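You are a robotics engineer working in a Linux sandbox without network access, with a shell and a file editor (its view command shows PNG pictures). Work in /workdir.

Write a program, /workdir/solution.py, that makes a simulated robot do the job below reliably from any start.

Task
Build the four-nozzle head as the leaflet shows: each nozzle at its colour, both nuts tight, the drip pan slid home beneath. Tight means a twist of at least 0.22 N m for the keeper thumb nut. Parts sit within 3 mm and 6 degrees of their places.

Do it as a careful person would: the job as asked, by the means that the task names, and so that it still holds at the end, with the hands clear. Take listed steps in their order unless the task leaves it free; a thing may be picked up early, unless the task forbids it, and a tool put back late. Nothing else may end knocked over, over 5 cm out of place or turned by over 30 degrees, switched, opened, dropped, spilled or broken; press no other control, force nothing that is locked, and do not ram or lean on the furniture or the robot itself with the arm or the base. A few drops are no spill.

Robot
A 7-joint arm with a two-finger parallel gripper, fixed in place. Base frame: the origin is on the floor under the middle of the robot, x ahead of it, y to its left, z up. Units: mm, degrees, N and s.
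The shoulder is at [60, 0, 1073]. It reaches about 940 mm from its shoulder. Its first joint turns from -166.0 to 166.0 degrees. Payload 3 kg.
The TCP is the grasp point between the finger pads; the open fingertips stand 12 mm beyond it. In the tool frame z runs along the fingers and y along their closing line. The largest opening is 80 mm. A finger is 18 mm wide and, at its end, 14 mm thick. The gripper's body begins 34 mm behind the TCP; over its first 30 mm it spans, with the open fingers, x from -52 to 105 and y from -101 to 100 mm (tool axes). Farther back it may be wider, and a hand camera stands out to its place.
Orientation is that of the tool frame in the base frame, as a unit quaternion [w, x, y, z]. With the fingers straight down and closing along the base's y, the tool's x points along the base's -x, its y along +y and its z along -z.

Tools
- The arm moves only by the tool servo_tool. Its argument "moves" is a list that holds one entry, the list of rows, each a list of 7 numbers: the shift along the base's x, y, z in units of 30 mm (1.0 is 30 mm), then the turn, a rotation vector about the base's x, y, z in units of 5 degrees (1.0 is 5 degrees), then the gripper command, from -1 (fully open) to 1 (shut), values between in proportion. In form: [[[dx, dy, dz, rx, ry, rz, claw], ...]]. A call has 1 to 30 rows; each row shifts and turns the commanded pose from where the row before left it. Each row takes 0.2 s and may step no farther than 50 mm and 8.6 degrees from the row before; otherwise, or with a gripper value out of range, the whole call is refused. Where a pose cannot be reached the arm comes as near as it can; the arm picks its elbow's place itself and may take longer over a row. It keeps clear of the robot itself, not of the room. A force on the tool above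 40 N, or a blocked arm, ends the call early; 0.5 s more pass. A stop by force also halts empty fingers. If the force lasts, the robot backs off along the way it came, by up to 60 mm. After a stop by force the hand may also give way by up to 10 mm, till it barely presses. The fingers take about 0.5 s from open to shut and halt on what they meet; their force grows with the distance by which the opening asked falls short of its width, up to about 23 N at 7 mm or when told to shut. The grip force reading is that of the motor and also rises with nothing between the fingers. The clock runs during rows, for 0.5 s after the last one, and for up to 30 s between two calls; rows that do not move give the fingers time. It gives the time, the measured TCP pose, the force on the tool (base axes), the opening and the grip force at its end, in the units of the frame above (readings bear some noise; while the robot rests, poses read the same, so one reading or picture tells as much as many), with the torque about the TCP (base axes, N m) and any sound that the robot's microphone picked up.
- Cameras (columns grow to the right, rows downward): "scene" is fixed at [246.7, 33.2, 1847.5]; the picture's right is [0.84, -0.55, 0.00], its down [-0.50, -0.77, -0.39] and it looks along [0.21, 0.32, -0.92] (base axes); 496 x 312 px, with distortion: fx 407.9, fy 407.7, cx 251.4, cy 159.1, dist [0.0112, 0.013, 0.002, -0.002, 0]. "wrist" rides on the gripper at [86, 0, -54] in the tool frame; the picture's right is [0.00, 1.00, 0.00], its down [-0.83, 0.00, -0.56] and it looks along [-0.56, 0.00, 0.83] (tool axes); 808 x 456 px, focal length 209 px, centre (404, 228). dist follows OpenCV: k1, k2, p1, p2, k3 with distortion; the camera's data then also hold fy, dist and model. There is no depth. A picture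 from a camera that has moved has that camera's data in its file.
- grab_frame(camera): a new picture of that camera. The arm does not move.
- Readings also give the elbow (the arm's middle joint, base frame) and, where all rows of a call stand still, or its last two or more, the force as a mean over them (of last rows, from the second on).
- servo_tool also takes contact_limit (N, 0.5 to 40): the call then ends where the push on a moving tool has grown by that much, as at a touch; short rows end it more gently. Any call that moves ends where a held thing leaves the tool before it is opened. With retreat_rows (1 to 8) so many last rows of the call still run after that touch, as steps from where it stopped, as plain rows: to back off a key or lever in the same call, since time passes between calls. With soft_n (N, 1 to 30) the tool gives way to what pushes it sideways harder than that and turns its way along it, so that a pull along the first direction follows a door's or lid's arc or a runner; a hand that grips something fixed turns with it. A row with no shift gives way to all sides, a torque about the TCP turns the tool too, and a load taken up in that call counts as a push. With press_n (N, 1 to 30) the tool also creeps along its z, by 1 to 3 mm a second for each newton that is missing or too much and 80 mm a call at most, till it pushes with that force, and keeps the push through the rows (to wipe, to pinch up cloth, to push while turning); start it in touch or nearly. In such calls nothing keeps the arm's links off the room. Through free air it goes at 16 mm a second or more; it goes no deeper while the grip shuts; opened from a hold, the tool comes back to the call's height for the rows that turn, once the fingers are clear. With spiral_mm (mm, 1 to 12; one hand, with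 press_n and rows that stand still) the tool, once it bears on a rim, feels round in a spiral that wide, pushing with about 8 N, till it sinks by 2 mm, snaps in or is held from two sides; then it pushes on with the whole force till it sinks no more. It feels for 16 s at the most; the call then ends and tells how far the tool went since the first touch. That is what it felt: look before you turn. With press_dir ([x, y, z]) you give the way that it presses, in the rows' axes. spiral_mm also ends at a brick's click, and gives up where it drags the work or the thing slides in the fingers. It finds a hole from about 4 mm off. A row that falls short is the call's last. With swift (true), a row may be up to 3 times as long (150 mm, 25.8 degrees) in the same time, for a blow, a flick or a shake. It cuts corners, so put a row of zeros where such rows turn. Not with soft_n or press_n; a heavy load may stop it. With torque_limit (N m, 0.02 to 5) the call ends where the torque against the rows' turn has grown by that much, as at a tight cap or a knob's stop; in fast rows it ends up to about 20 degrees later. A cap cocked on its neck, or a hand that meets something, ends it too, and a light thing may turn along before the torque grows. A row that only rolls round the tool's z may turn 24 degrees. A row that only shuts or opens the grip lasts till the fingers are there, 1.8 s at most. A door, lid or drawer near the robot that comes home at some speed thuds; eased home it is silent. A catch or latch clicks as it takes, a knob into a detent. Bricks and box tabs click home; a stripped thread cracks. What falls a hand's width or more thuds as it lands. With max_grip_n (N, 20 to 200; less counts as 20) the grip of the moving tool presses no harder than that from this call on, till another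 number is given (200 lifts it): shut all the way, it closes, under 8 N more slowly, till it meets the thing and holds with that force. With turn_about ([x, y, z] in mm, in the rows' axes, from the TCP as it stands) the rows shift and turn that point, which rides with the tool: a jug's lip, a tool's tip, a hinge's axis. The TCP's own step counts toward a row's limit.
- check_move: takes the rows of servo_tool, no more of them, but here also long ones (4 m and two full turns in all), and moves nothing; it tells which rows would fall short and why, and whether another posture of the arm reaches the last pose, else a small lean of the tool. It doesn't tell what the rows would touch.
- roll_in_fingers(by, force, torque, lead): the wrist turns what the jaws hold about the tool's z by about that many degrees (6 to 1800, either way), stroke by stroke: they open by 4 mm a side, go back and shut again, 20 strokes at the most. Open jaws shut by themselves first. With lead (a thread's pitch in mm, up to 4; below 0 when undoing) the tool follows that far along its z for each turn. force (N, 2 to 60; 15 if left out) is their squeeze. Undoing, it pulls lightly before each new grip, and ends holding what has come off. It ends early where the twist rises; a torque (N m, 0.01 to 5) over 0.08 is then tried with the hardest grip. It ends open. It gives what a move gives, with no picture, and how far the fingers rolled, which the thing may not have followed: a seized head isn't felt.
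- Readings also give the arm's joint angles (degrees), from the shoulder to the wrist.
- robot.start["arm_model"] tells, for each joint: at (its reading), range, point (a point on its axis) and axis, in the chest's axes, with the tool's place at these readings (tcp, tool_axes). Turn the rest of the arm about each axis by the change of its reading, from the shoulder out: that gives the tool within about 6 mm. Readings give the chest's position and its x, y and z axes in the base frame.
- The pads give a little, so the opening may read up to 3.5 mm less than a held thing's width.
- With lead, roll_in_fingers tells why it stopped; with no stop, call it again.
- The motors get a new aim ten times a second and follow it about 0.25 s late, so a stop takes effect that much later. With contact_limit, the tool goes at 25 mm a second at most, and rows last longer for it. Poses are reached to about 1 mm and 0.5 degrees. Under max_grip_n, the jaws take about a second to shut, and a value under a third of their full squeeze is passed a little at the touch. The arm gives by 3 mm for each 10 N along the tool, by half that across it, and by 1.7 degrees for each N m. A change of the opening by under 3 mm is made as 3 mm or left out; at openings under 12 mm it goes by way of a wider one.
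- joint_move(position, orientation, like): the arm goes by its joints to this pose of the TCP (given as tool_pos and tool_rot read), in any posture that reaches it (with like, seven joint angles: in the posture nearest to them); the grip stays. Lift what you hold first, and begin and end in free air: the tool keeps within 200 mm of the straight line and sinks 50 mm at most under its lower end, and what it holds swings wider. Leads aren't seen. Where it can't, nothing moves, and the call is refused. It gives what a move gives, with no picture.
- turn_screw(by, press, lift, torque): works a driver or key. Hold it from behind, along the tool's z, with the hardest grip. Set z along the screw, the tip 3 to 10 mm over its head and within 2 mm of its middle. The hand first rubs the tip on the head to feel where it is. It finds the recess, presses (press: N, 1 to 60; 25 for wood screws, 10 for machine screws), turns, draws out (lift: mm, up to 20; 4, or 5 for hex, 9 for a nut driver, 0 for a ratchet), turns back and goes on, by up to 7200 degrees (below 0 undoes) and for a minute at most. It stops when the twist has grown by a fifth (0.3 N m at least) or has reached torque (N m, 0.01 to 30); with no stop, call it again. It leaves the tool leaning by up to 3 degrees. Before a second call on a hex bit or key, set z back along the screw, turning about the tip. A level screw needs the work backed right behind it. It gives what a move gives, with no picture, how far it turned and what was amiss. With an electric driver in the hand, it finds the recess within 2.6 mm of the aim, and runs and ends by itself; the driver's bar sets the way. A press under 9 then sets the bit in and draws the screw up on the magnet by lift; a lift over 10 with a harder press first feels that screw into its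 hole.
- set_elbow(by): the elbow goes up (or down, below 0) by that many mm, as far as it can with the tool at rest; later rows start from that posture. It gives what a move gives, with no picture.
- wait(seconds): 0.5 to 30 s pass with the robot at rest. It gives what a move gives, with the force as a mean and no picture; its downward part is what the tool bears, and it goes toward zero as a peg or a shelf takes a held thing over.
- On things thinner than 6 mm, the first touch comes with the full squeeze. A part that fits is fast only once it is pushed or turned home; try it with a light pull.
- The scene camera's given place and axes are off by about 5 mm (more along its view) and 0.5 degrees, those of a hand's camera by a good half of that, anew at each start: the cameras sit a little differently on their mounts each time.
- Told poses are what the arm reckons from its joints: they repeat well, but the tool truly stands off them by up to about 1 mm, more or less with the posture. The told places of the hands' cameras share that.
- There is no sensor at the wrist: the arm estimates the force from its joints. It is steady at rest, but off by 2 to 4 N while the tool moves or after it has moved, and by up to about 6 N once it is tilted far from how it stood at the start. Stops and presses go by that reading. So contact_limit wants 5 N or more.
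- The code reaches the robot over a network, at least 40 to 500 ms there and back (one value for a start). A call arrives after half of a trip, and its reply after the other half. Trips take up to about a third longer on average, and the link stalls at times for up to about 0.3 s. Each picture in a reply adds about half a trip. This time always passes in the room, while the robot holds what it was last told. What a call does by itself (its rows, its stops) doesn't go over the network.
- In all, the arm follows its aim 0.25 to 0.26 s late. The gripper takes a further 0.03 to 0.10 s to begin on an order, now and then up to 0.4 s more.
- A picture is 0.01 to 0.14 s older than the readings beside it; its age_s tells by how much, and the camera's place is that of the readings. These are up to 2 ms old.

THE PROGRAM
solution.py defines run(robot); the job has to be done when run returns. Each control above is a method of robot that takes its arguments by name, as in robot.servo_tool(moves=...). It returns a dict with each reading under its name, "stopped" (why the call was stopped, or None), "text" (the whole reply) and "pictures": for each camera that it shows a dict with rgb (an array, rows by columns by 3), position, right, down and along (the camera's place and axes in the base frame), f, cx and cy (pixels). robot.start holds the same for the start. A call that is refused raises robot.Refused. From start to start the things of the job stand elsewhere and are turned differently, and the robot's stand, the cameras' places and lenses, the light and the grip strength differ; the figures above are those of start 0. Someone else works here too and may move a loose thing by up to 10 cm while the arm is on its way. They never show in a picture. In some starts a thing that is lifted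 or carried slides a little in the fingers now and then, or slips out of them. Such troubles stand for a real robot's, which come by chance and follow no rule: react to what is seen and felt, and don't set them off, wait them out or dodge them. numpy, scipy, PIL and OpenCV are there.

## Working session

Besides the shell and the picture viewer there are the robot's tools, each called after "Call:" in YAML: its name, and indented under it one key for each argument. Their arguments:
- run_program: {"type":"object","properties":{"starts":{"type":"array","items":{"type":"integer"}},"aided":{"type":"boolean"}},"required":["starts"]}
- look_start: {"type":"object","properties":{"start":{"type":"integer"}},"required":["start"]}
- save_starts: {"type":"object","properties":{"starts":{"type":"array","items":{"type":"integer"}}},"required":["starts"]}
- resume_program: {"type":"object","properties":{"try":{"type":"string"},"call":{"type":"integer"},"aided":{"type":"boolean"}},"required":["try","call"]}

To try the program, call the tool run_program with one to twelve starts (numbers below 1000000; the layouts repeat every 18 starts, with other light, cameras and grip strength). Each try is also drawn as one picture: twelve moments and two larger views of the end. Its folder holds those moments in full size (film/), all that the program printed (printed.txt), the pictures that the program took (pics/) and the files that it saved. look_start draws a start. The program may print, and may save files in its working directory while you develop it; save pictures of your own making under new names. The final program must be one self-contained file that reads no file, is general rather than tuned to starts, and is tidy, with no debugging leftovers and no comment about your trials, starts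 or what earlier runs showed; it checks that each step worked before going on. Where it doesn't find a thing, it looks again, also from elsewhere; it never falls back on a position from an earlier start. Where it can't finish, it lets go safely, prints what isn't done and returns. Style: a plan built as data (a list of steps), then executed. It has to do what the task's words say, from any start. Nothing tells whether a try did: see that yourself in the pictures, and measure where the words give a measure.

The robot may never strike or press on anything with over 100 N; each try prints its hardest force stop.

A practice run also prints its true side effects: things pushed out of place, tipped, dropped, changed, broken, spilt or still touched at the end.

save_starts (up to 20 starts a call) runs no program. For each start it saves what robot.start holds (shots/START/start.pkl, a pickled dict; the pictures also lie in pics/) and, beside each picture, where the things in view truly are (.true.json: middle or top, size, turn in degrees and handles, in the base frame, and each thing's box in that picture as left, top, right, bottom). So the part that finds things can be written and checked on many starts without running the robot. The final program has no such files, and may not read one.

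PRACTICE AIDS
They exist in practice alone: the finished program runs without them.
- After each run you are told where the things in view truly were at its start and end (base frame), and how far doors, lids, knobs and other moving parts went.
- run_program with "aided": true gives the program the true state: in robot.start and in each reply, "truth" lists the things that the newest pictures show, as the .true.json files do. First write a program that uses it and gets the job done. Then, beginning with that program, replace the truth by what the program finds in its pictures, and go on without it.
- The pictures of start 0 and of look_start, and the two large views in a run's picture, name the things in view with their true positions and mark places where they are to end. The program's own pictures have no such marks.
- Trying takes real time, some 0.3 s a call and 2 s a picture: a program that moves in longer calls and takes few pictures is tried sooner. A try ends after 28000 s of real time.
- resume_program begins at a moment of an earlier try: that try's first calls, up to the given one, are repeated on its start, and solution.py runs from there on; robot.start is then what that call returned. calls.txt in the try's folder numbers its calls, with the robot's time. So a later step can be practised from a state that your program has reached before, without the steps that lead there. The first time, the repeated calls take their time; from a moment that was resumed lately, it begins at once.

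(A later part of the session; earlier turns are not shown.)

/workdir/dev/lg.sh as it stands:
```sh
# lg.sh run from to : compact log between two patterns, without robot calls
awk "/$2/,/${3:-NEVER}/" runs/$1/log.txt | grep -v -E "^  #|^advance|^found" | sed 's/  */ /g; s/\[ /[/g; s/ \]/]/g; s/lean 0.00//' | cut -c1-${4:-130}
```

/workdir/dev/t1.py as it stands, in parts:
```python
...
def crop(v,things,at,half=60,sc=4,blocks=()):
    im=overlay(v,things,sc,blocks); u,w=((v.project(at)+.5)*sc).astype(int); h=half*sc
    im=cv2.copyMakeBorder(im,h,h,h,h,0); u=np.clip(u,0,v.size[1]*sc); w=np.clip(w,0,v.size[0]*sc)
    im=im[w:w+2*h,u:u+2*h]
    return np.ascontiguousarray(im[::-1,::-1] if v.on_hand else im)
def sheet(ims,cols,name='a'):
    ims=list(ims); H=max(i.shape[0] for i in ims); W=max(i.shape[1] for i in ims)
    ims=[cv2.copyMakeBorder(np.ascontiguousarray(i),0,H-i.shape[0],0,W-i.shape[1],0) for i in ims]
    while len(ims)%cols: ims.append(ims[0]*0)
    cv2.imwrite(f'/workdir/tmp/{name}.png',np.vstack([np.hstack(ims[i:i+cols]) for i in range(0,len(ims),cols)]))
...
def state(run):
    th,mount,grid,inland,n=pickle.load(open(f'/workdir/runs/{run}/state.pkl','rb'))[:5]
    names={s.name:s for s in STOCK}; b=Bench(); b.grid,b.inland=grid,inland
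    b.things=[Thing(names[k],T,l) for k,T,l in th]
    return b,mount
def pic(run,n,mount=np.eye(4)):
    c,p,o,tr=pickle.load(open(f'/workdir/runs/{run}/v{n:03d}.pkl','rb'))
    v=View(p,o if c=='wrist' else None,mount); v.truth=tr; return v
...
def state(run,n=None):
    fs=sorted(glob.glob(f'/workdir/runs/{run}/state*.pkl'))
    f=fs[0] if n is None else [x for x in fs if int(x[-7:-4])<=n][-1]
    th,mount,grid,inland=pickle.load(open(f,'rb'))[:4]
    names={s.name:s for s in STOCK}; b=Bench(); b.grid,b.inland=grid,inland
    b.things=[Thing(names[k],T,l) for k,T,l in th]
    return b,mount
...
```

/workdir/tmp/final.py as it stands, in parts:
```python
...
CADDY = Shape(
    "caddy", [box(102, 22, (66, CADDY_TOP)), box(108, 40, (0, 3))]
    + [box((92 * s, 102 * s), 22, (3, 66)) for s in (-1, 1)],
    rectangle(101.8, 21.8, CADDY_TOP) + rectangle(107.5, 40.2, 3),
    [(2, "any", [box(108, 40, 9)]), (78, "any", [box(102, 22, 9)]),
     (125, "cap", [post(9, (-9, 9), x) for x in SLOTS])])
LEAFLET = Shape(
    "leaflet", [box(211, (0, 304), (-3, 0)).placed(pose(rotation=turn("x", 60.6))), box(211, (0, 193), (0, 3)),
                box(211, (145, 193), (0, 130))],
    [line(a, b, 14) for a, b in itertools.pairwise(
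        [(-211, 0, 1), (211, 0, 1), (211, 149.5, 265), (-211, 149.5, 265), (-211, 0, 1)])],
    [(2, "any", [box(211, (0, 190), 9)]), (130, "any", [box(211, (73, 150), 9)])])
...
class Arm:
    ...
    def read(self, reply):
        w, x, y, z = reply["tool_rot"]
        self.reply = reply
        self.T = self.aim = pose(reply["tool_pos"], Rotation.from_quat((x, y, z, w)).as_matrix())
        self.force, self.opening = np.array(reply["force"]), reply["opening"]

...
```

Call:
run_program:
  starts: [1000,1001,1002,1003,1004,1005,1006,1007,1008,1009,1010,1011]

```text
start 1000: the program ran to its end; ended at 707 s after 288 calls; force stops 0; side effects: none; picture: runs/023_start1000/film.png
truly, at the start (base frame, mm): drip pan middle [488.0, 221.0, 751.0], turned 132.0 degrees; guide bush middle [300.0, 408.0, 752.0], turned 35.0 degrees; yellow trial nozzle middle [211.0, 770.0, 812.0], turned -47.0 degrees; guide bush middle [583.0, 432.0, 752.0], turned 87.0 degrees; red trial nozzle middle [143.0, 843.0, 812.0], turned -47.0 degrees; guide bush middle [835.0, 290.0, 752.0], turned -90.0 degrees; green trial nozzle middle [245.0, 733.0, 812.0], turned -47.0 degrees; guide bush middle [550.0, 324.0, 752.0], turned 102.0 degrees; blue trial nozzle middle [177.0, 806.0, 812.0], turned -47.0 degrees; keeper bar middle [50.0, 635.0, 745.0], turned 127.0 degrees; orange spacer middle [363.0, 396.0, 748.0], turned -171.0 degrees; orange spacer middle [675.0, 333.0, 748.0], turned -150.0 degrees; keeper thumb nut middle [700.0, 419.0, 752.0], turned -13.0 degrees; keeper thumb nut middle [607.0, 244.0, 752.0], turned 135.0 degrees
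truly, at the end (base frame, mm): drip pan middle [383.0, 526.0, 761.0], turned -45.0 degrees; guide bush middle [332.0, 602.0, 848.0], turned 23.0 degrees; yellow trial nozzle middle [332.0, 602.0, 852.0], turned -66.0 degrees; guide bush middle [375.0, 559.0, 848.0], turned 107.0 degrees; red trial nozzle middle [375.0, 558.0, 852.0], turned -71.0 degrees; guide bush middle [459.0, 474.0, 848.0], turned -68.0 degrees; green trial nozzle middle [417.0, 517.0, 852.0], turned -77.0 degrees; guide bush middle [417.0, 517.0, 848.0], turned 84.0 degrees; blue trial nozzle middle [458.0, 474.0, 852.0], turned -87.0 degrees; keeper bar middle [397.0, 537.0, 870.0], turned 135.0 degrees; orange spacer middle [293.0, 639.0, 858.0], turned -119.0 degrees; orange spacer middle [498.0, 435.0, 858.0], turned 167.0 degrees; keeper thumb nut middle [293.0, 640.0, 887.0], turned -130.0 degrees; keeper thumb nut middle [498.0, 435.0, 887.0], turned 135.0 degrees

start 1001: the program ran to its end; ended at 774 s after 304 calls; force stops 0; side effects: none; picture: runs/023_start1001/film.png
truly, at the start (base frame, mm): drip pan middle [369.0, -289.0, 751.0], turned -96.0 degrees; guide bush middle [594.0, 162.0, 752.0], turned -81.0 degrees; yellow trial nozzle middle [485.0, 386.0, 812.0], turned -72.0 degrees; guide bush middle [634.0, -122.0, 752.0], turned 47.0 degrees; red trial nozzle middle [454.0, 481.0, 812.0], turned -72.0 degrees; guide bush middle [654.0, -14.0, 752.0], turned 88.0 degrees; green trial nozzle middle [500.0, 338.0, 812.0], turned -72.0 degrees; guide bush middle [567.0, -405.0, 752.0], turned -136.0 degrees; blue trial nozzle middle [469.0, 433.0, 812.0], turned -72.0 degrees; keeper bar middle [340.0, 280.0, 745.0], turned -101.0 degrees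; orange spacer middle [539.0, -288.0, 748.0], turned -34.0 degrees; orange spacer middle [341.0, 5.0, 748.0], turned -167.0 degrees; keeper thumb nut middle [483.0, -292.0, 752.0], turned 175.0 degrees; keeper thumb nut middle [697.0, -320.0, 752.0], turned 17.0 degrees
truly, at the end (base frame, mm): drip pan middle [493.0, 100.0, 761.0], turned -90.0 degrees; guide bush middle [511.0, 190.0, 848.0], turned -127.0 degrees; yellow trial nozzle middle [511.0, 190.0, 852.0], turned -115.0 degrees; guide bush middle [510.0, 70.0, 848.0], turned 59.0 degrees; red trial nozzle middle [510.0, 131.0, 852.0], turned -108.0 degrees; guide bush middle [510.0, 131.0, 848.0], turned 104.0 degrees; green trial nozzle middle [511.0, 71.0, 852.0], turned -125.0 degrees; guide bush middle [510.0, 11.0, 848.0], turned -98.0 degrees; blue trial nozzle middle [509.0, 11.0, 852.0], turned -119.0 degrees; keeper bar middle [510.0, 100.0, 870.0], turned -90.0 degrees; keeper thumb nut middle [510.0, 245.0, 887.0], turned -143.0 degrees; keeper thumb nut middle [510.0, -45.0, 887.0], turned 22.0 degrees
Trouble: something on the bench has been moved

start 1002: the program ran to its end; ended at 887 s after 319 calls; force stops 0; side effects: none; picture: runs/023_start1002/film.png
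truly, at the start (base frame, mm): drip pan middle [554.0, 25.0, 751.0], turned 131.0 degrees; guide bush middle [682.0, 217.0, 752.0], turned 122.0 degrees; yellow trial nozzle middle [221.0, 609.0, 812.0], turned -58.0 degrees; guide bush middle [406.0, 193.0, 752.0], turned -107.0 degrees; red trial nozzle middle [168.0, 694.0, 812.0], turned -58.0 degrees; guide bush middle [604.0, 303.0, 752.0], turned -132.0 degrees; green trial nozzle middle [247.0, 567.0, 812.0], turned -58.0 degrees; guide bush middle [533.0, 233.0, 752.0], turned 80.0 degrees; blue trial nozzle middle [194.0, 652.0, 812.0], turned -58.0 degrees; keeper bar middle [105.0, 457.0, 745.0], turned 115.0 degrees; orange spacer middle [447.0, 512.0, 748.0], turned 43.0 degrees; orange spacer middle [261.0, 269.0, 748.0], turned -27.0 degrees; keeper thumb nut middle [569.0, 159.0, 752.0], turned -139.0 degrees; keeper thumb nut middle [722.0, 30.0, 752.0], turned 7.0 degrees
truly, at the end (base frame, mm): drip pan middle [383.0, 385.0, 761.0], turned -45.0 degrees; guide bush middle [459.0, 333.0, 848.0], turned 148.0 degrees; yellow trial nozzle middle [333.0, 459.0, 852.0], turned -79.0 degrees; guide bush middle [332.0, 459.0, 848.0], turned -91.0 degrees; red trial nozzle middle [374.0, 417.0, 852.0], turned -93.0 degrees; guide bush middle [417.0, 375.0, 848.0], turned -131.0 degrees; green trial nozzle middle [417.0, 376.0, 852.0], turned -85.0 degrees; guide bush middle [374.0, 417.0, 848.0], turned 37.0 degrees; blue trial nozzle middle [458.0, 333.0, 852.0], turned -92.0 degrees; keeper bar middle [396.0, 397.0, 870.0], turned 135.0 degrees; orange spacer middle [293.0, 498.0, 858.0], turned 26.0 degrees; keeper thumb nut middle [293.0, 499.0, 887.0], turned -135.0 degrees; keeper thumb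 nut middle [498.0, 294.0, 887.0], turned 30.0 degrees; leaflet middle [633.0, 516.0, 873.0], turned -45.0 degrees

start 1003: the program ran to its end; ended at 867 s after 321 calls; force stops 0; side effects: none; picture: runs/023_start1003/film.png
truly, at the start (base frame, mm): drip pan middle [477.0, 129.0, 751.0], turned -45.0 degrees; guide bush middle [627.0, 139.0, 752.0], turned -179.0 degrees; yellow trial nozzle middle [206.0, 750.0, 812.0], turned -49.0 degrees; guide bush middle [555.0, 321.0, 752.0], turned -166.0 degrees; red trial nozzle middle [140.0, 825.0, 812.0], turned -49.0 degrees; guide bush middle [357.0, 312.0, 752.0], turned -43.0 degrees; green trial nozzle middle [239.0, 713.0, 812.0], turned -49.0 degrees; guide bush middle [659.0, 480.0, 752.0], turned 153.0 degrees; blue trial nozzle middle [173.0, 788.0, 812.0], turned -49.0 degrees; keeper bar middle [51.0, 628.0, 745.0], turned 126.0 degrees; orange spacer middle [435.0, 575.0, 748.0], turned -143.0 degrees; orange spacer middle [534.0, 516.0, 748.0], turned 137.0 degrees; keeper thumb nut middle [701.0, 407.0, 752.0], turned -142.0 degrees; keeper thumb nut middle [768.0, 282.0, 752.0], turned 95.0 degrees
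truly, at the end (base frame, mm): drip pan middle [384.0, 455.0, 761.0], turned -45.0 degrees; guide bush middle [459.0, 403.0, 848.0], turned -147.0 degrees; yellow trial nozzle middle [333.0, 531.0, 852.0], turned -78.0 degrees; guide bush middle [375.0, 488.0, 848.0], turned 146.0 degrees; red trial nozzle middle [375.0, 488.0, 852.0], turned -73.0 degrees; guide bush middle [333.0, 531.0, 848.0], turned -60.0 degrees; green trial nozzle middle [417.0, 446.0, 852.0], turned -80.0 degrees; guide bush middle [417.0, 446.0, 848.0], turned 66.0 degrees; blue trial nozzle middle [459.0, 403.0, 852.0], turned -87.0 degrees; keeper bar middle [396.0, 468.0, 870.0], turned 135.0 degrees; orange spacer middle [294.0, 570.0, 858.0], turned 25.0 degrees; orange spacer middle [498.0, 365.0, 858.0], turned 21.0 degrees; keeper thumb nut middle [293.0, 569.0, 887.0], turned -149.0 degrees; keeper thumb nut middle [498.0, 364.0, 887.0], turned 104.0 degrees
Trouble: something on the bench has been moved
Trouble: the part slipped out of the fingers

start 1004: the program ran to its end; ended at 799 s after 371 calls; force stops 0; side effects: none; picture: runs/023_start1004/film.png
truly, at the start (base frame, mm): drip pan middle [578.0, 43.0, 751.0], turned -70.0 degrees; guide bush middle [333.0, 218.0, 752.0], turned 62.0 degrees; yellow trial nozzle middle [236.0, 645.0, 812.0], turned -14.0 degrees; guide bush middle [678.0, 368.0, 752.0], turned 22.0 degrees; red trial nozzle middle [139.0, 670.0, 812.0], turned -14.0 degrees; guide bush middle [426.0, 141.0, 752.0], turned -176.0 degrees; green trial nozzle middle [285.0, 633.0, 812.0], turned -14.0 degrees; guide bush middle [718.0, 151.0, 752.0], turned 80.0 degrees; blue trial nozzle middle [188.0, 657.0, 812.0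], turned -14.0 degrees; keeper bar middle [155.0, 436.0, 745.0], turned -44.0 degrees; orange spacer middle [640.0, 220.0, 748.0], turned 151.0 degrees; orange spacer middle [598.0, 361.0, 748.0], turned -75.0 degrees; keeper thumb nut middle [766.0, 354.0, 752.0], turned -130.0 degrees; keeper thumb nut middle [824.0, 104.0, 752.0], turned 12.0 degrees
truly, at the end (base frame, mm): drip pan middle [384.0, 384.0, 761.0], turned -45.0 degrees; guide bush middle [333.0, 460.0, 848.0], turned 69.0 degrees; yellow trial nozzle middle [333.0, 460.0, 852.0], turned 0.0 degrees; guide bush middle [417.0, 375.0, 848.0], turned 36.0 degrees; red trial nozzle middle [375.0, 417.0, 852.0], turned -52.0 degrees; guide bush middle [375.0, 417.0, 848.0], turned -152.0 degrees; green trial nozzle middle [417.0, 375.0, 852.0], turned -39.0 degrees; guide bush middle [460.0, 333.0, 848.0], turned 112.0 degrees; blue trial nozzle middle [459.0, 333.0, 852.0], turned -71.0 degrees; keeper bar middle [395.0, 397.0, 870.0], turned -45.0 degrees; keeper thumb nut middle [293.0, 499.0, 887.0], turned -119.0 degrees; keeper thumb nut middle [499.0, 293.0, 887.0], turned 23.0 degrees
Trouble: the part slipped out of the fingers
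Trouble: the part slipped out of the fingers
Trouble: the part slipped out of the fingers
Trouble: the part slipped out of the fingers
Trouble: the thumb nut has slid too far in the fingers

start 1005: the program ran to its end; ended at 703 s after 300 calls; force stops 0; side effects: none; picture: runs/023_start1005/film.png
truly, at the start (base frame, mm): drip pan middle [102.0, -361.0, 751.0], turned -131.0 degrees; guide bush middle [355.0, -198.0, 752.0], turned 144.0 degrees; yellow trial nozzle middle [687.0, -100.0, 812.0], turned -158.0 degrees; guide bush middle [284.0, -480.0, 752.0], turned 70.0 degrees; red trial nozzle middle [780.0, -62.0, 812.0], turned -158.0 degrees; guide bush middle [458.0, -540.0, 752.0], turned -112.0 degrees; green trial nozzle middle [641.0, -119.0, 812.0], turned -158.0 degrees; guide bush middle [334.0, -687.0, 752.0], turned 129.0 degrees; blue trial nozzle middle [734.0, -81.0, 812.0], turned -158.0 degrees; keeper bar middle [576.0, 45.0, 745.0], turned 33.0 degrees; orange spacer middle [92.0, -614.0, 748.0], turned 26.0 degrees; orange spacer middle [229.0, -391.0, 748.0], turned -55.0 degrees; keeper thumb nut middle [381.0, -642.0, 752.0], turned 179.0 degrees; keeper thumb nut middle [278.0, -571.0, 752.0], turned 134.0 degrees; nozzle caddy middle [711.0, -90.0, 780.0], turned -158.0 degrees; leaflet middle [721.0, -405.0, 873.0], turned -133.0 degrees
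truly, at the end (base frame, mm): drip pan middle [419.0, -278.0, 761.0], turned -135.0 degrees; guide bush middle [410.0, -311.0, 848.0], turned 138.0 degrees; yellow trial nozzle middle [495.0, -227.0, 852.0], turned -179.0 degrees; guide bush middle [495.0, -227.0, 848.0], turned 102.0 degrees; red trial nozzle middle [453.0, -268.0, 852.0], turned 177.0 degrees; guide bush middle [453.0, -268.0, 848.0], turned -104.0 degrees; green trial nozzle middle [411.0, -311.0, 852.0], turned 169.0 degrees; guide bush middle [368.0, -353.0, 848.0], turned 151.0 degrees; blue trial nozzle middle [368.0, -352.0, 852.0], turned 162.0 degrees; keeper bar middle [430.0, -290.0, 870.0], turned 45.0 degrees; keeper thumb nut middle [329.0, -392.0, 887.0], turned 177.0 degrees; keeper thumb nut middle [534.0, -187.0, 887.0], turned 137.0 degrees

start 1006: the program ran to its end; ended at 478 s after 308 calls; force stops 0; side effects: none; picture: runs/023_start1006/film.png
truly, at the start (base frame, mm): drip pan middle [465.0, 87.0, 751.0], turned -18.0 degrees; guide bush middle [335.0, 278.0, 752.0], turned 22.0 degrees; yellow trial nozzle middle [173.0, 662.0, 812.0], turned -43.0 degrees; guide bush middle [234.0, 310.0, 752.0], turned -84.0 degrees; red trial nozzle middle [100.0, 730.0, 812.0], turned -43.0 degrees; guide bush middle [560.0, 327.0, 752.0], turned -132.0 degrees; green trial nozzle middle [210.0, 628.0, 812.0], turned -43.0 degrees; guide bush middle [693.0, 87.0, 752.0], turned 46.0 degrees; blue trial nozzle middle [137.0, 696.0, 812.0], turned -43.0 degrees; keeper bar middle [-8.0, 667.0, 745.0], turned 137.0 degrees; orange spacer middle [636.0, 137.0, 748.0], turned -44.0 degrees; orange spacer middle [452.0, 490.0, 748.0], turned 33.0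 degrees; keeper thumb nut middle [504.0, 260.0, 752.0], turned 40.0 degrees; keeper thumb nut middle [607.0, 259.0, 752.0], turned 125.0 degrees
truly, at the end (base frame, mm): drip pan middle [348.0, 420.0, 761.0], turned -45.0 degrees; guide bush middle [340.0, 453.0, 848.0], turned 29.0 degrees; yellow trial nozzle middle [297.0, 495.0, 852.0], turned -63.0 degrees; guide bush middle [297.0, 495.0, 848.0], turned -100.0 degrees; red trial nozzle middle [340.0, 453.0, 852.0], turned -69.0 degrees; guide bush middle [382.0, 411.0, 848.0], turned -120.0 degrees; green trial nozzle middle [382.0, 411.0, 852.0], turned -74.0 degrees; guide bush middle [425.0, 368.0, 848.0], turned 86.0 degrees; blue trial nozzle middle [425.0, 368.0, 852.0], turned -82.0 degrees; keeper bar middle [-8.0, 667.0, 745.0], turned 137.0 degrees; orange spacer middle [258.0, 534.0, 858.0], turned 47.0 degrees; orange spacer middle [227.0, 682.0, 751.0], turned 172.0 degrees; keeper thumb nut middle [504.0, 260.0, 752.0], turned 40.0 degrees; keeper thumb nut middle [607.0, 259.0, 752.0], turned 125.0 degrees; nozzle caddy middle [155.0, 679.0, 780.0], turned -43.0 degrees
Trouble: something on the bench has been moved
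Trouble: the part slipped out of the fingers
Trouble: the part slipped out of the fingers
Trouble: the spacer lies where the fingers can't take it
Trouble: the spacer lies where the fingers can't take it
Trouble: the spacer lies where the fingers can't take it
Trouble: the spacer lies where the fingers can't take it
Trouble: the spacer lies where the fingers can't take it
Trouble: the spacer lies where the fingers can't take it
Trouble: the spacer lies where the fingers can't take it
Trouble: the spacer lies where the fingers can't take it
Stopped: the spacer lies where the fingers can't take it

start 1007: the program ran to its end; ended at 755 s after 335 calls; force stops 0; side effects: none; picture: runs/023_start1007/film.png
truly, at the start (base frame, mm): drip pan middle [496.0, 197.0, 751.0], turned 142.0 degrees; guide bush middle [622.0, 467.0, 752.0], turned -53.0 degrees; yellow trial nozzle middle [195.0, 685.0, 812.0], turned -63.0 degrees; guide bush middle [290.0, 424.0, 752.0], turned 36.0 degrees; red trial nozzle middle [149.0, 774.0, 812.0], turned -63.0 degrees; guide bush middle [633.0, 353.0, 752.0], turned -61.0 degrees; green trial nozzle middle [218.0, 641.0, 812.0], turned -63.0 degrees; guide bush middle [558.0, 323.0, 752.0], turned -10.0 degrees; blue trial nozzle middle [172.0, 729.0, 812.0], turned -63.0 degrees; keeper bar middle [121.0, 559.0, 745.0], turned -40.0 degrees; orange spacer middle [734.0, 156.0, 748.0], turned 39.0 degrees; orange spacer middle [647.0, 86.0, 748.0], turned 38.0 degrees; keeper thumb nut middle [781.0, 450.0, 752.0], turned -17.0 degrees; keeper thumb nut middle [763.0, 325.0, 752.0], turned -143.0 degrees; nozzle caddy middle [183.0, 707.0, 780.0], turned -63.0 degrees
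truly, at the end (base frame, mm): drip pan middle [420.0, 490.0, 761.0], turned -45.0 degrees; guide bush middle [411.0, 523.0, 848.0], turned -62.0 degrees; yellow trial nozzle middle [368.0, 565.0, 852.0], turned -82.0 degrees; guide bush middle [367.0, 565.0, 848.0], turned 22.0 degrees; red trial nozzle middle [411.0, 523.0, 852.0], turned -87.0 degrees; guide bush middle [495.0, 438.0, 848.0], turned -32.0 degrees; green trial nozzle middle [453.0, 481.0, 852.0], turned -93.0 degrees; guide bush middle [453.0, 481.0, 848.0], turned -43.0 degrees; blue trial nozzle middle [495.0, 438.0, 852.0], turned -99.0 degrees; keeper bar middle [431.0, 504.0, 870.0], turned -45.0 degrees; orange spacer middle [329.0, 604.0, 858.0], turned 131.0 degrees; orange spacer middle [534.0, 399.0, 858.0], turned 15.0 degrees; keeper thumb nut middle [534.0, 400.0, 887.0], turned -42.0 degrees; keeper thumb nut middle [329.0, 605.0, 887.0], turned -149.0 degrees

start 1008: the program ran to its end; ended at 923 s after 383 calls; force stops 0; side effects: none; picture: runs/023_start1008/film.png
truly, at the start (base frame, mm): drip pan middle [602.0, 200.0, 751.0], turned 40.0 degrees; guide bush middle [658.0, 88.0, 752.0], turned -140.0 degrees; yellow trial nozzle middle [305.0, 759.0, 812.0], turned -65.0 degrees; guide bush middle [366.0, 363.0, 752.0], turned 90.0 degrees; red trial nozzle middle [263.0, 850.0, 812.0], turned -65.0 degrees; guide bush middle [429.0, 262.0, 752.0], turned -101.0 degrees; green trial nozzle middle [325.0, 714.0, 812.0], turned -65.0 degrees; guide bush middle [575.0, 457.0, 752.0], turned -26.0 degrees; blue trial nozzle middle [284.0, 805.0, 812.0], turned -65.0 degrees; keeper bar middle [169.0, 498.0, 745.0], turned -60.0 degrees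; orange spacer middle [747.0, 300.0, 748.0], turned -65.0 degrees; orange spacer middle [810.0, 128.0, 748.0], turned -104.0 degrees; keeper thumb nut middle [798.0, 268.0, 752.0], turned -14.0 degrees; keeper thumb nut middle [849.0, 164.0, 752.0], turned -136.0 degrees
truly, at the end (base frame, mm): drip pan middle [455.0, 455.0, 761.0], turned -45.0 degrees; guide bush middle [531.0, 403.0, 848.0], turned -103.0 degrees; yellow trial nozzle middle [404.0, 531.0, 852.0], turned -75.0 degrees; guide bush middle [488.0, 445.0, 848.0], turned 90.0 degrees; red trial nozzle middle [446.0, 489.0, 852.0], turned -97.0 degrees; guide bush middle [403.0, 531.0, 848.0], turned -90.0 degrees; green trial nozzle middle [489.0, 445.0, 852.0], turned -90.0 degrees; guide bush middle [446.0, 489.0, 848.0], turned 155.0 degrees; blue trial nozzle middle [531.0, 403.0, 852.0], turned -95.0 degrees; keeper bar middle [466.0, 468.0, 870.0], turned -45.0 degrees; orange spacer middle [364.0, 570.0, 858.0], turned 17.0 degrees; orange spacer middle [570.0, 365.0, 858.0], turned -128.0 degrees; keeper thumb nut middle [864.0, 260.0, 752.0], turned 174.0 degrees; keeper thumb nut middle [364.0, 569.0, 887.0], turned -130.0 degrees
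Trouble: something on the bench has been moved
Trouble: the part slipped out of the fingers
Trouble: the thumb nut lies where the fingers can't take it
Trouble: the thumb nut lies where the fingers can't take it
Trouble: the thumb nut lies where the fingers can't take it
Trouble: the thumb nut lies where the fingers can't take it
Trouble: the thumb nut lies where the fingers can't take it
Trouble: the thumb nut lies where the fingers can't take it
Trouble: the thumb nut lies where the fingers can't take it
Trouble: the thumb nut lies where the fingers can't take it
Stopped: the thumb nut lies where the fingers can't take it

start 1009: the program ran to its end; ended at 728 s after 291 calls; force stops 0; side effects: none; picture: runs/023_start1009/film.png
truly, at the start (base frame, mm): drip pan middle [398.0, -227.0, 751.0], turned -73.0 degrees; guide bush middle [762.0, -224.0, 752.0], turned 75.0 degrees; yellow trial nozzle middle [609.0, 368.0, 812.0], turned -111.0 degrees; guide bush middle [625.0, -344.0, 752.0], turned -15.0 degrees; red trial nozzle middle [645.0, 461.0, 812.0], turned -111.0 degrees; guide bush middle [683.0, -56.0, 752.0], turned -130.0 degrees; green trial nozzle middle [591.0, 321.0, 812.0], turned -111.0 degrees; guide bush middle [553.0, -250.0, 752.0], turned 24.0 degrees; blue trial nozzle middle [627.0, 415.0, 812.0], turned -111.0 degrees; keeper bar middle [405.0, 236.0, 745.0], turned -93.0 degrees; orange spacer middle [424.0, 35.0, 748.0], turned -170.0 degrees; orange spacer middle [419.0, -44.0, 748.0], turned 89.0 degrees; keeper thumb nut middle [726.0, -152.0, 752.0], turned -164.0 degrees; keeper thumb nut middle [598.0, -406.0, 752.0], turned 170.0 degrees
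truly, at the end (base frame, mm): drip pan middle [543.0, 100.0, 761.0], turned -90.0 degrees; guide bush middle [560.0, 70.0, 848.0], turned 93.0 degrees; yellow trial nozzle middle [561.0, 190.0, 852.0], turned -130.0 degrees; guide bush middle [560.0, 11.0, 848.0], turned 16.0 degrees; red trial nozzle middle [560.0, 130.0, 852.0], turned -134.0 degrees; guide bush middle [560.0, 190.0, 848.0], turned -158.0 degrees; green trial nozzle middle [560.0, 71.0, 852.0], turned -143.0 degrees; guide bush middle [560.0, 130.0, 848.0], turned 66.0 degrees; blue trial nozzle middle [560.0, 11.0, 852.0], turned -148.0 degrees; keeper bar middle [559.0, 101.0, 870.0], turned -90.0 degrees; keeper thumb nut middle [560.0, 245.0, 887.0], turned -148.0 degrees; keeper thumb nut middle [560.0, -45.0, 887.0], turned -178.0 degrees

start 1010: the program ran to its end; ended at 831 s after 319 calls; force stops 0; side effects: none; picture: runs/023_start1010/film.png
truly, at the start (base frame, mm): drip pan middle [477.0, 85.0, 751.0], turned -38.0 degrees; guide bush middle [507.0, 445.0, 752.0], turned -62.0 degrees; yellow trial nozzle middle [133.0, 567.0, 812.0], turned -48.0 degrees; guide bush middle [736.0, 381.0, 752.0], turned 117.0 degrees; red trial nozzle middle [67.0, 642.0, 812.0], turned -48.0 degrees; guide bush middle [696.0, -34.0, 752.0], turned 56.0 degrees; green trial nozzle middle [166.0, 530.0, 812.0], turned -48.0 degrees; guide bush middle [847.0, 131.0, 752.0], turned -153.0 degrees; blue trial nozzle middle [100.0, 604.0, 812.0], turned -48.0 degrees; keeper bar middle [110.0, 733.0, 745.0], turned 134.0 degrees; orange spacer middle [626.0, 191.0, 748.0], turned 66.0 degrees; orange spacer middle [576.0, 235.0, 748.0], turned 154.0 degrees;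 keeper thumb nut middle [604.0, 124.0, 752.0], turned -35.0 degrees; keeper thumb nut middle [761.0, 290.0, 752.0], turned 137.0 degrees
truly, at the end (base frame, mm): drip pan middle [384.0, 384.0, 761.0], turned -45.0 degrees; guide bush middle [333.0, 460.0, 848.0], turned 150.0 degrees; yellow trial nozzle middle [334.0, 460.0, 852.0], turned -77.0 degrees; guide bush middle [375.0, 418.0, 848.0], turned 163.0 degrees; red trial nozzle middle [374.0, 418.0, 852.0], turned -93.0 degrees; guide bush middle [459.0, 333.0, 848.0], turned 104.0 degrees; green trial nozzle middle [417.0, 376.0, 852.0], turned -82.0 degrees; guide bush middle [417.0, 376.0, 848.0], turned -117.0 degrees; blue trial nozzle middle [458.0, 333.0, 852.0], turned -90.0 degrees; keeper bar middle [396.0, 397.0, 870.0], turned 135.0 degrees; orange spacer middle [294.0, 498.0, 858.0], turned -94.0 degrees; keeper thumb nut middle [293.0, 499.0, 887.0], turned -25.0 degrees; keeper thumb nut middle [498.0, 294.0, 887.0], turned 137.0 degrees
Trouble: the drip pan is not where it was

start 1011: the program ran to its end; ended at 662 s after 287 calls; force stops 0; side effects: none; picture: runs/023_start1011/film.png
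truly, at the start (base frame, mm): drip pan middle [570.0, 24.0, 751.0], turned -36.0 degrees; guide bush middle [338.0, 181.0, 752.0], turned -102.0 degrees; yellow trial nozzle middle [178.0, 584.0, 812.0], turned -41.0 degrees; guide bush middle [348.0, 264.0, 752.0], turned -54.0 degrees; red trial nozzle middle [103.0, 650.0, 812.0], turned -41.0 degrees; guide bush middle [472.0, 193.0, 752.0], turned -32.0 degrees; green trial nozzle middle [216.0, 551.0, 812.0], turned -41.0 degrees; guide bush middle [573.0, 240.0, 752.0], turned 53.0 degrees; blue trial nozzle middle [141.0, 617.0, 812.0], turned -41.0 degrees; keeper bar middle [163.0, 398.0, 745.0], turned 115.0 degrees; orange spacer middle [469.0, 500.0, 748.0], turned -103.0 degrees; orange spacer middle [292.0, 225.0, 748.0], turned 58.0 degrees; keeper thumb nut middle [651.0, 295.0, 752.0], turned -66.0 degrees; keeper thumb nut middle [664.0, 96.0, 752.0], turned -157.0 degrees; leaflet middle [613.0, 611.0, 873.0], turned -50.0 degrees; nozzle caddy middle [159.0, 600.0, 780.0], turned -41.0 degrees
truly, at the end (base frame, mm): drip pan middle [383.0, 384.0, 761.0], turned -45.0 degrees; guide bush middle [375.0, 417.0, 848.0], turned -90.0 degrees; yellow trial nozzle middle [333.0, 459.0, 852.0], turned -61.0 degrees; guide bush middle [333.0, 459.0, 848.0], turned -53.0 degrees; red trial nozzle middle [375.0, 417.0, 852.0], turned -83.0 degrees; guide bush middle [417.0, 375.0, 848.0], turned -28.0 degrees; green trial nozzle middle [417.0, 375.0, 852.0], turned -71.0 degrees; guide bush middle [459.0, 332.0, 848.0], turned -17.0 degrees; blue trial nozzle middle [459.0, 333.0, 852.0], turned -79.0 degrees; keeper bar middle [395.0, 396.0, 870.0], turned 135.0 degrees; keeper thumb nut middle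 [293.0, 499.0, 887.0], turned -65.0 degrees; keeper thumb nut middle [499.0, 293.0, 887.0], turned -146.0 degrees
```

```bash
cd /workdir; sh dev/lg.sh 023_start1006 "STEP put spacer 2" NEVER 150 | head -24; grep -n "left the tool" runs/023_start10*/log.txt | cut -c1-130; sh dev/lg.sh 023_start1008 "STEP screw thumb nut 2" NEVER 150 | head -20; grep -h "leaflet\|caddy" runs/023_start1008/log.txt | grep -v found | head -3
```

```text
STEP put spacer 2 on its stud
 checkpoint 249 cpu 40.38
carry spacer True -inf None None
carry spacer False -inf None None
carry spacer False -inf None None
carry spacer False -inf None None
TROUBLE the spacer lies where the fingers can't take it
fallen spacer 0.78 [225.85 675.22 751.28] yaw 81.53 lean 90.00 0.80 177 [1.41 1.42 1.42 1.79 1.74 1.34 1.29 1.8 1.36 1.41 1.42 1.42]
carry spacer True -inf None None
carry spacer False -inf None None
carry spacer False -inf None None
carry spacer False -inf None None
TROUBLE the spacer lies where the fingers can't take it
fallen spacer 0.79 [225.87 675.25 751.27] yaw 81.29 lean 90.00 0.82 174 [1.36 1.37 1.34 1.39 1.8 1.81 1.32 1.81 1.31 1.38 1.37 1.34]
carry spacer True -inf None None
carry spacer False -inf None None
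carry spacer False -inf None None
carry spacer False -inf None None
TROUBLE the spacer lies where the fingers can't take it
fallen spacer 0.80 [225.84 675.14 751.05] yaw 81.39 lean 90.00 0.81 171 [1.34 1.33 1.33 1.8 1.79 1.36 1.79 1.24 1.32 1.34 1.33 1.32]
carry spacer True -inf None None
carry spacer False -inf None None
carry spacer False -inf None None
carry spacer False -inf None None
runs/023_start1003/log.txt:547:  #287 11r  t 646.20 [658.6, 315.3, 919.2] F [0.4, -1.7, 0.4] o 0.00 23.80 j [-14  97   9  52  -9] 
runs/023_start1004/log.txt:308:  #137 5r  t 174.30 [188.0, 657.1, 941.2] F [1.5, -0.3, -0.6] o 0.00 15.70 j [ 45  96 -30  59 -12] 
runs/023_start1004/log.txt:447:  #224 9r  t 284.90 [560.0, 262.6, 910.7] F [2.4, -1.7, -0.3] o 0.00 15.70 j [ 22 124 -10  40  34] 
runs/023_start1004/log.txt:497:  #257 11r  t 330.00 [156.5, 435.5, 925.3] F [1.8, 2.1, -0.3] o 0.00 16.00 j [ 35 147   5  36 -61] 
runs/023_start1004/log.txt:549:  #289 2r  t 374.30 [764.7, 353.2, 799.7] F [1.3, -0.3, 0.5] o 0.00 14.90 j [-1 51  1 61  0] stoppe
runs/023_start1006/log.txt:130:  #38 10r  t 77.10 [383.4, 197.0, 792.6] F [1.7, -0.8, 0.7] o 0.00 32.60 j [ 16 160  34  -1 -58] st
runs/023_start1006/log.txt:441:  #223 30r  t 312.90 [346.9, 513.0, 950.7] F [-0.1, -2.0, 1.0] o 0.00 32.10 j [-16 123  13  38 -42]
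runs/023_start1008/log.txt:529:  #278 17r  t 502.60 [767.9, 288.9, 959.6] F [-0.6, -1.1, -1.2] o 0.00 23.40 j [-39  62  32  73 -13
STEP screw thumb nut 2 tight
 checkpoint 324 cpu 49.32
carry thumb nut True -inf None None
carry thumb nut False -inf None None
carry thumb nut False -inf None None
carry thumb nut False -inf None None
carry thumb nut False -inf None None
TROUBLE the thumb nut lies where the fingers can't take it
fallen thumb nut 1.00 [864.96 260.47 764.5] yaw -169.78 lean 180.00 0.97 176 [1.16 1.08 1.04 1.31 1.31 1.23 1.17 1.3 1.11 1.18 1.1 1.19 1.09 1.12 0.95
carry thumb nut True -inf None None
carry thumb nut False -inf None None
carry thumb nut False -inf None None
carry thumb nut False -inf None None
carry thumb nut False -inf None None
TROUBLE the thumb nut lies where the fingers can't take it
fallen thumb nut 1.00 [865.14 260.36 764.49] yaw -169.99 lean 180.00 0.97 176 [1.07 1.14 1.09 1.25 1.33 1.3 1.17 1.29 1.27 1.14 1.2 1.08 1.21 0.99 1.0
carry thumb nut True -inf None None
carry thumb nut False -inf None None
carry thumb nut False -inf None None
carry thumb nut False -inf None None
caddy [295.26 782.79 740.1 ] yaw 114.45 lean 0.00
leaflet [723.86 509.73 740.46] yaw -27.49 lean 0.00
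```

```bash
cd /workdir; cat > tmp/e34.py <<'EOF'
exec(open('/workdir/dev/t1.py').read())
ims=[]
for run,at in (('023_start1006',(227,682,751.)),('023_start1008',(864,260,752.))):
    b,m=state(run,999)
    ns=[int(f[-7:-4]) for f in sorted(glob.glob(f'/workdir/runs/{run}/v*.pkl'))][-3:]
    for n in ns:
        v=pic(run,n,m); ims.append(crop(v,[t for t in b.things if t.shape in (CADDY,LEAFLET)],np.array(at),half=90,sc=2))
sheet(ims,3)
EOF
python tmp/e34.py
```

```text
(no output)
```

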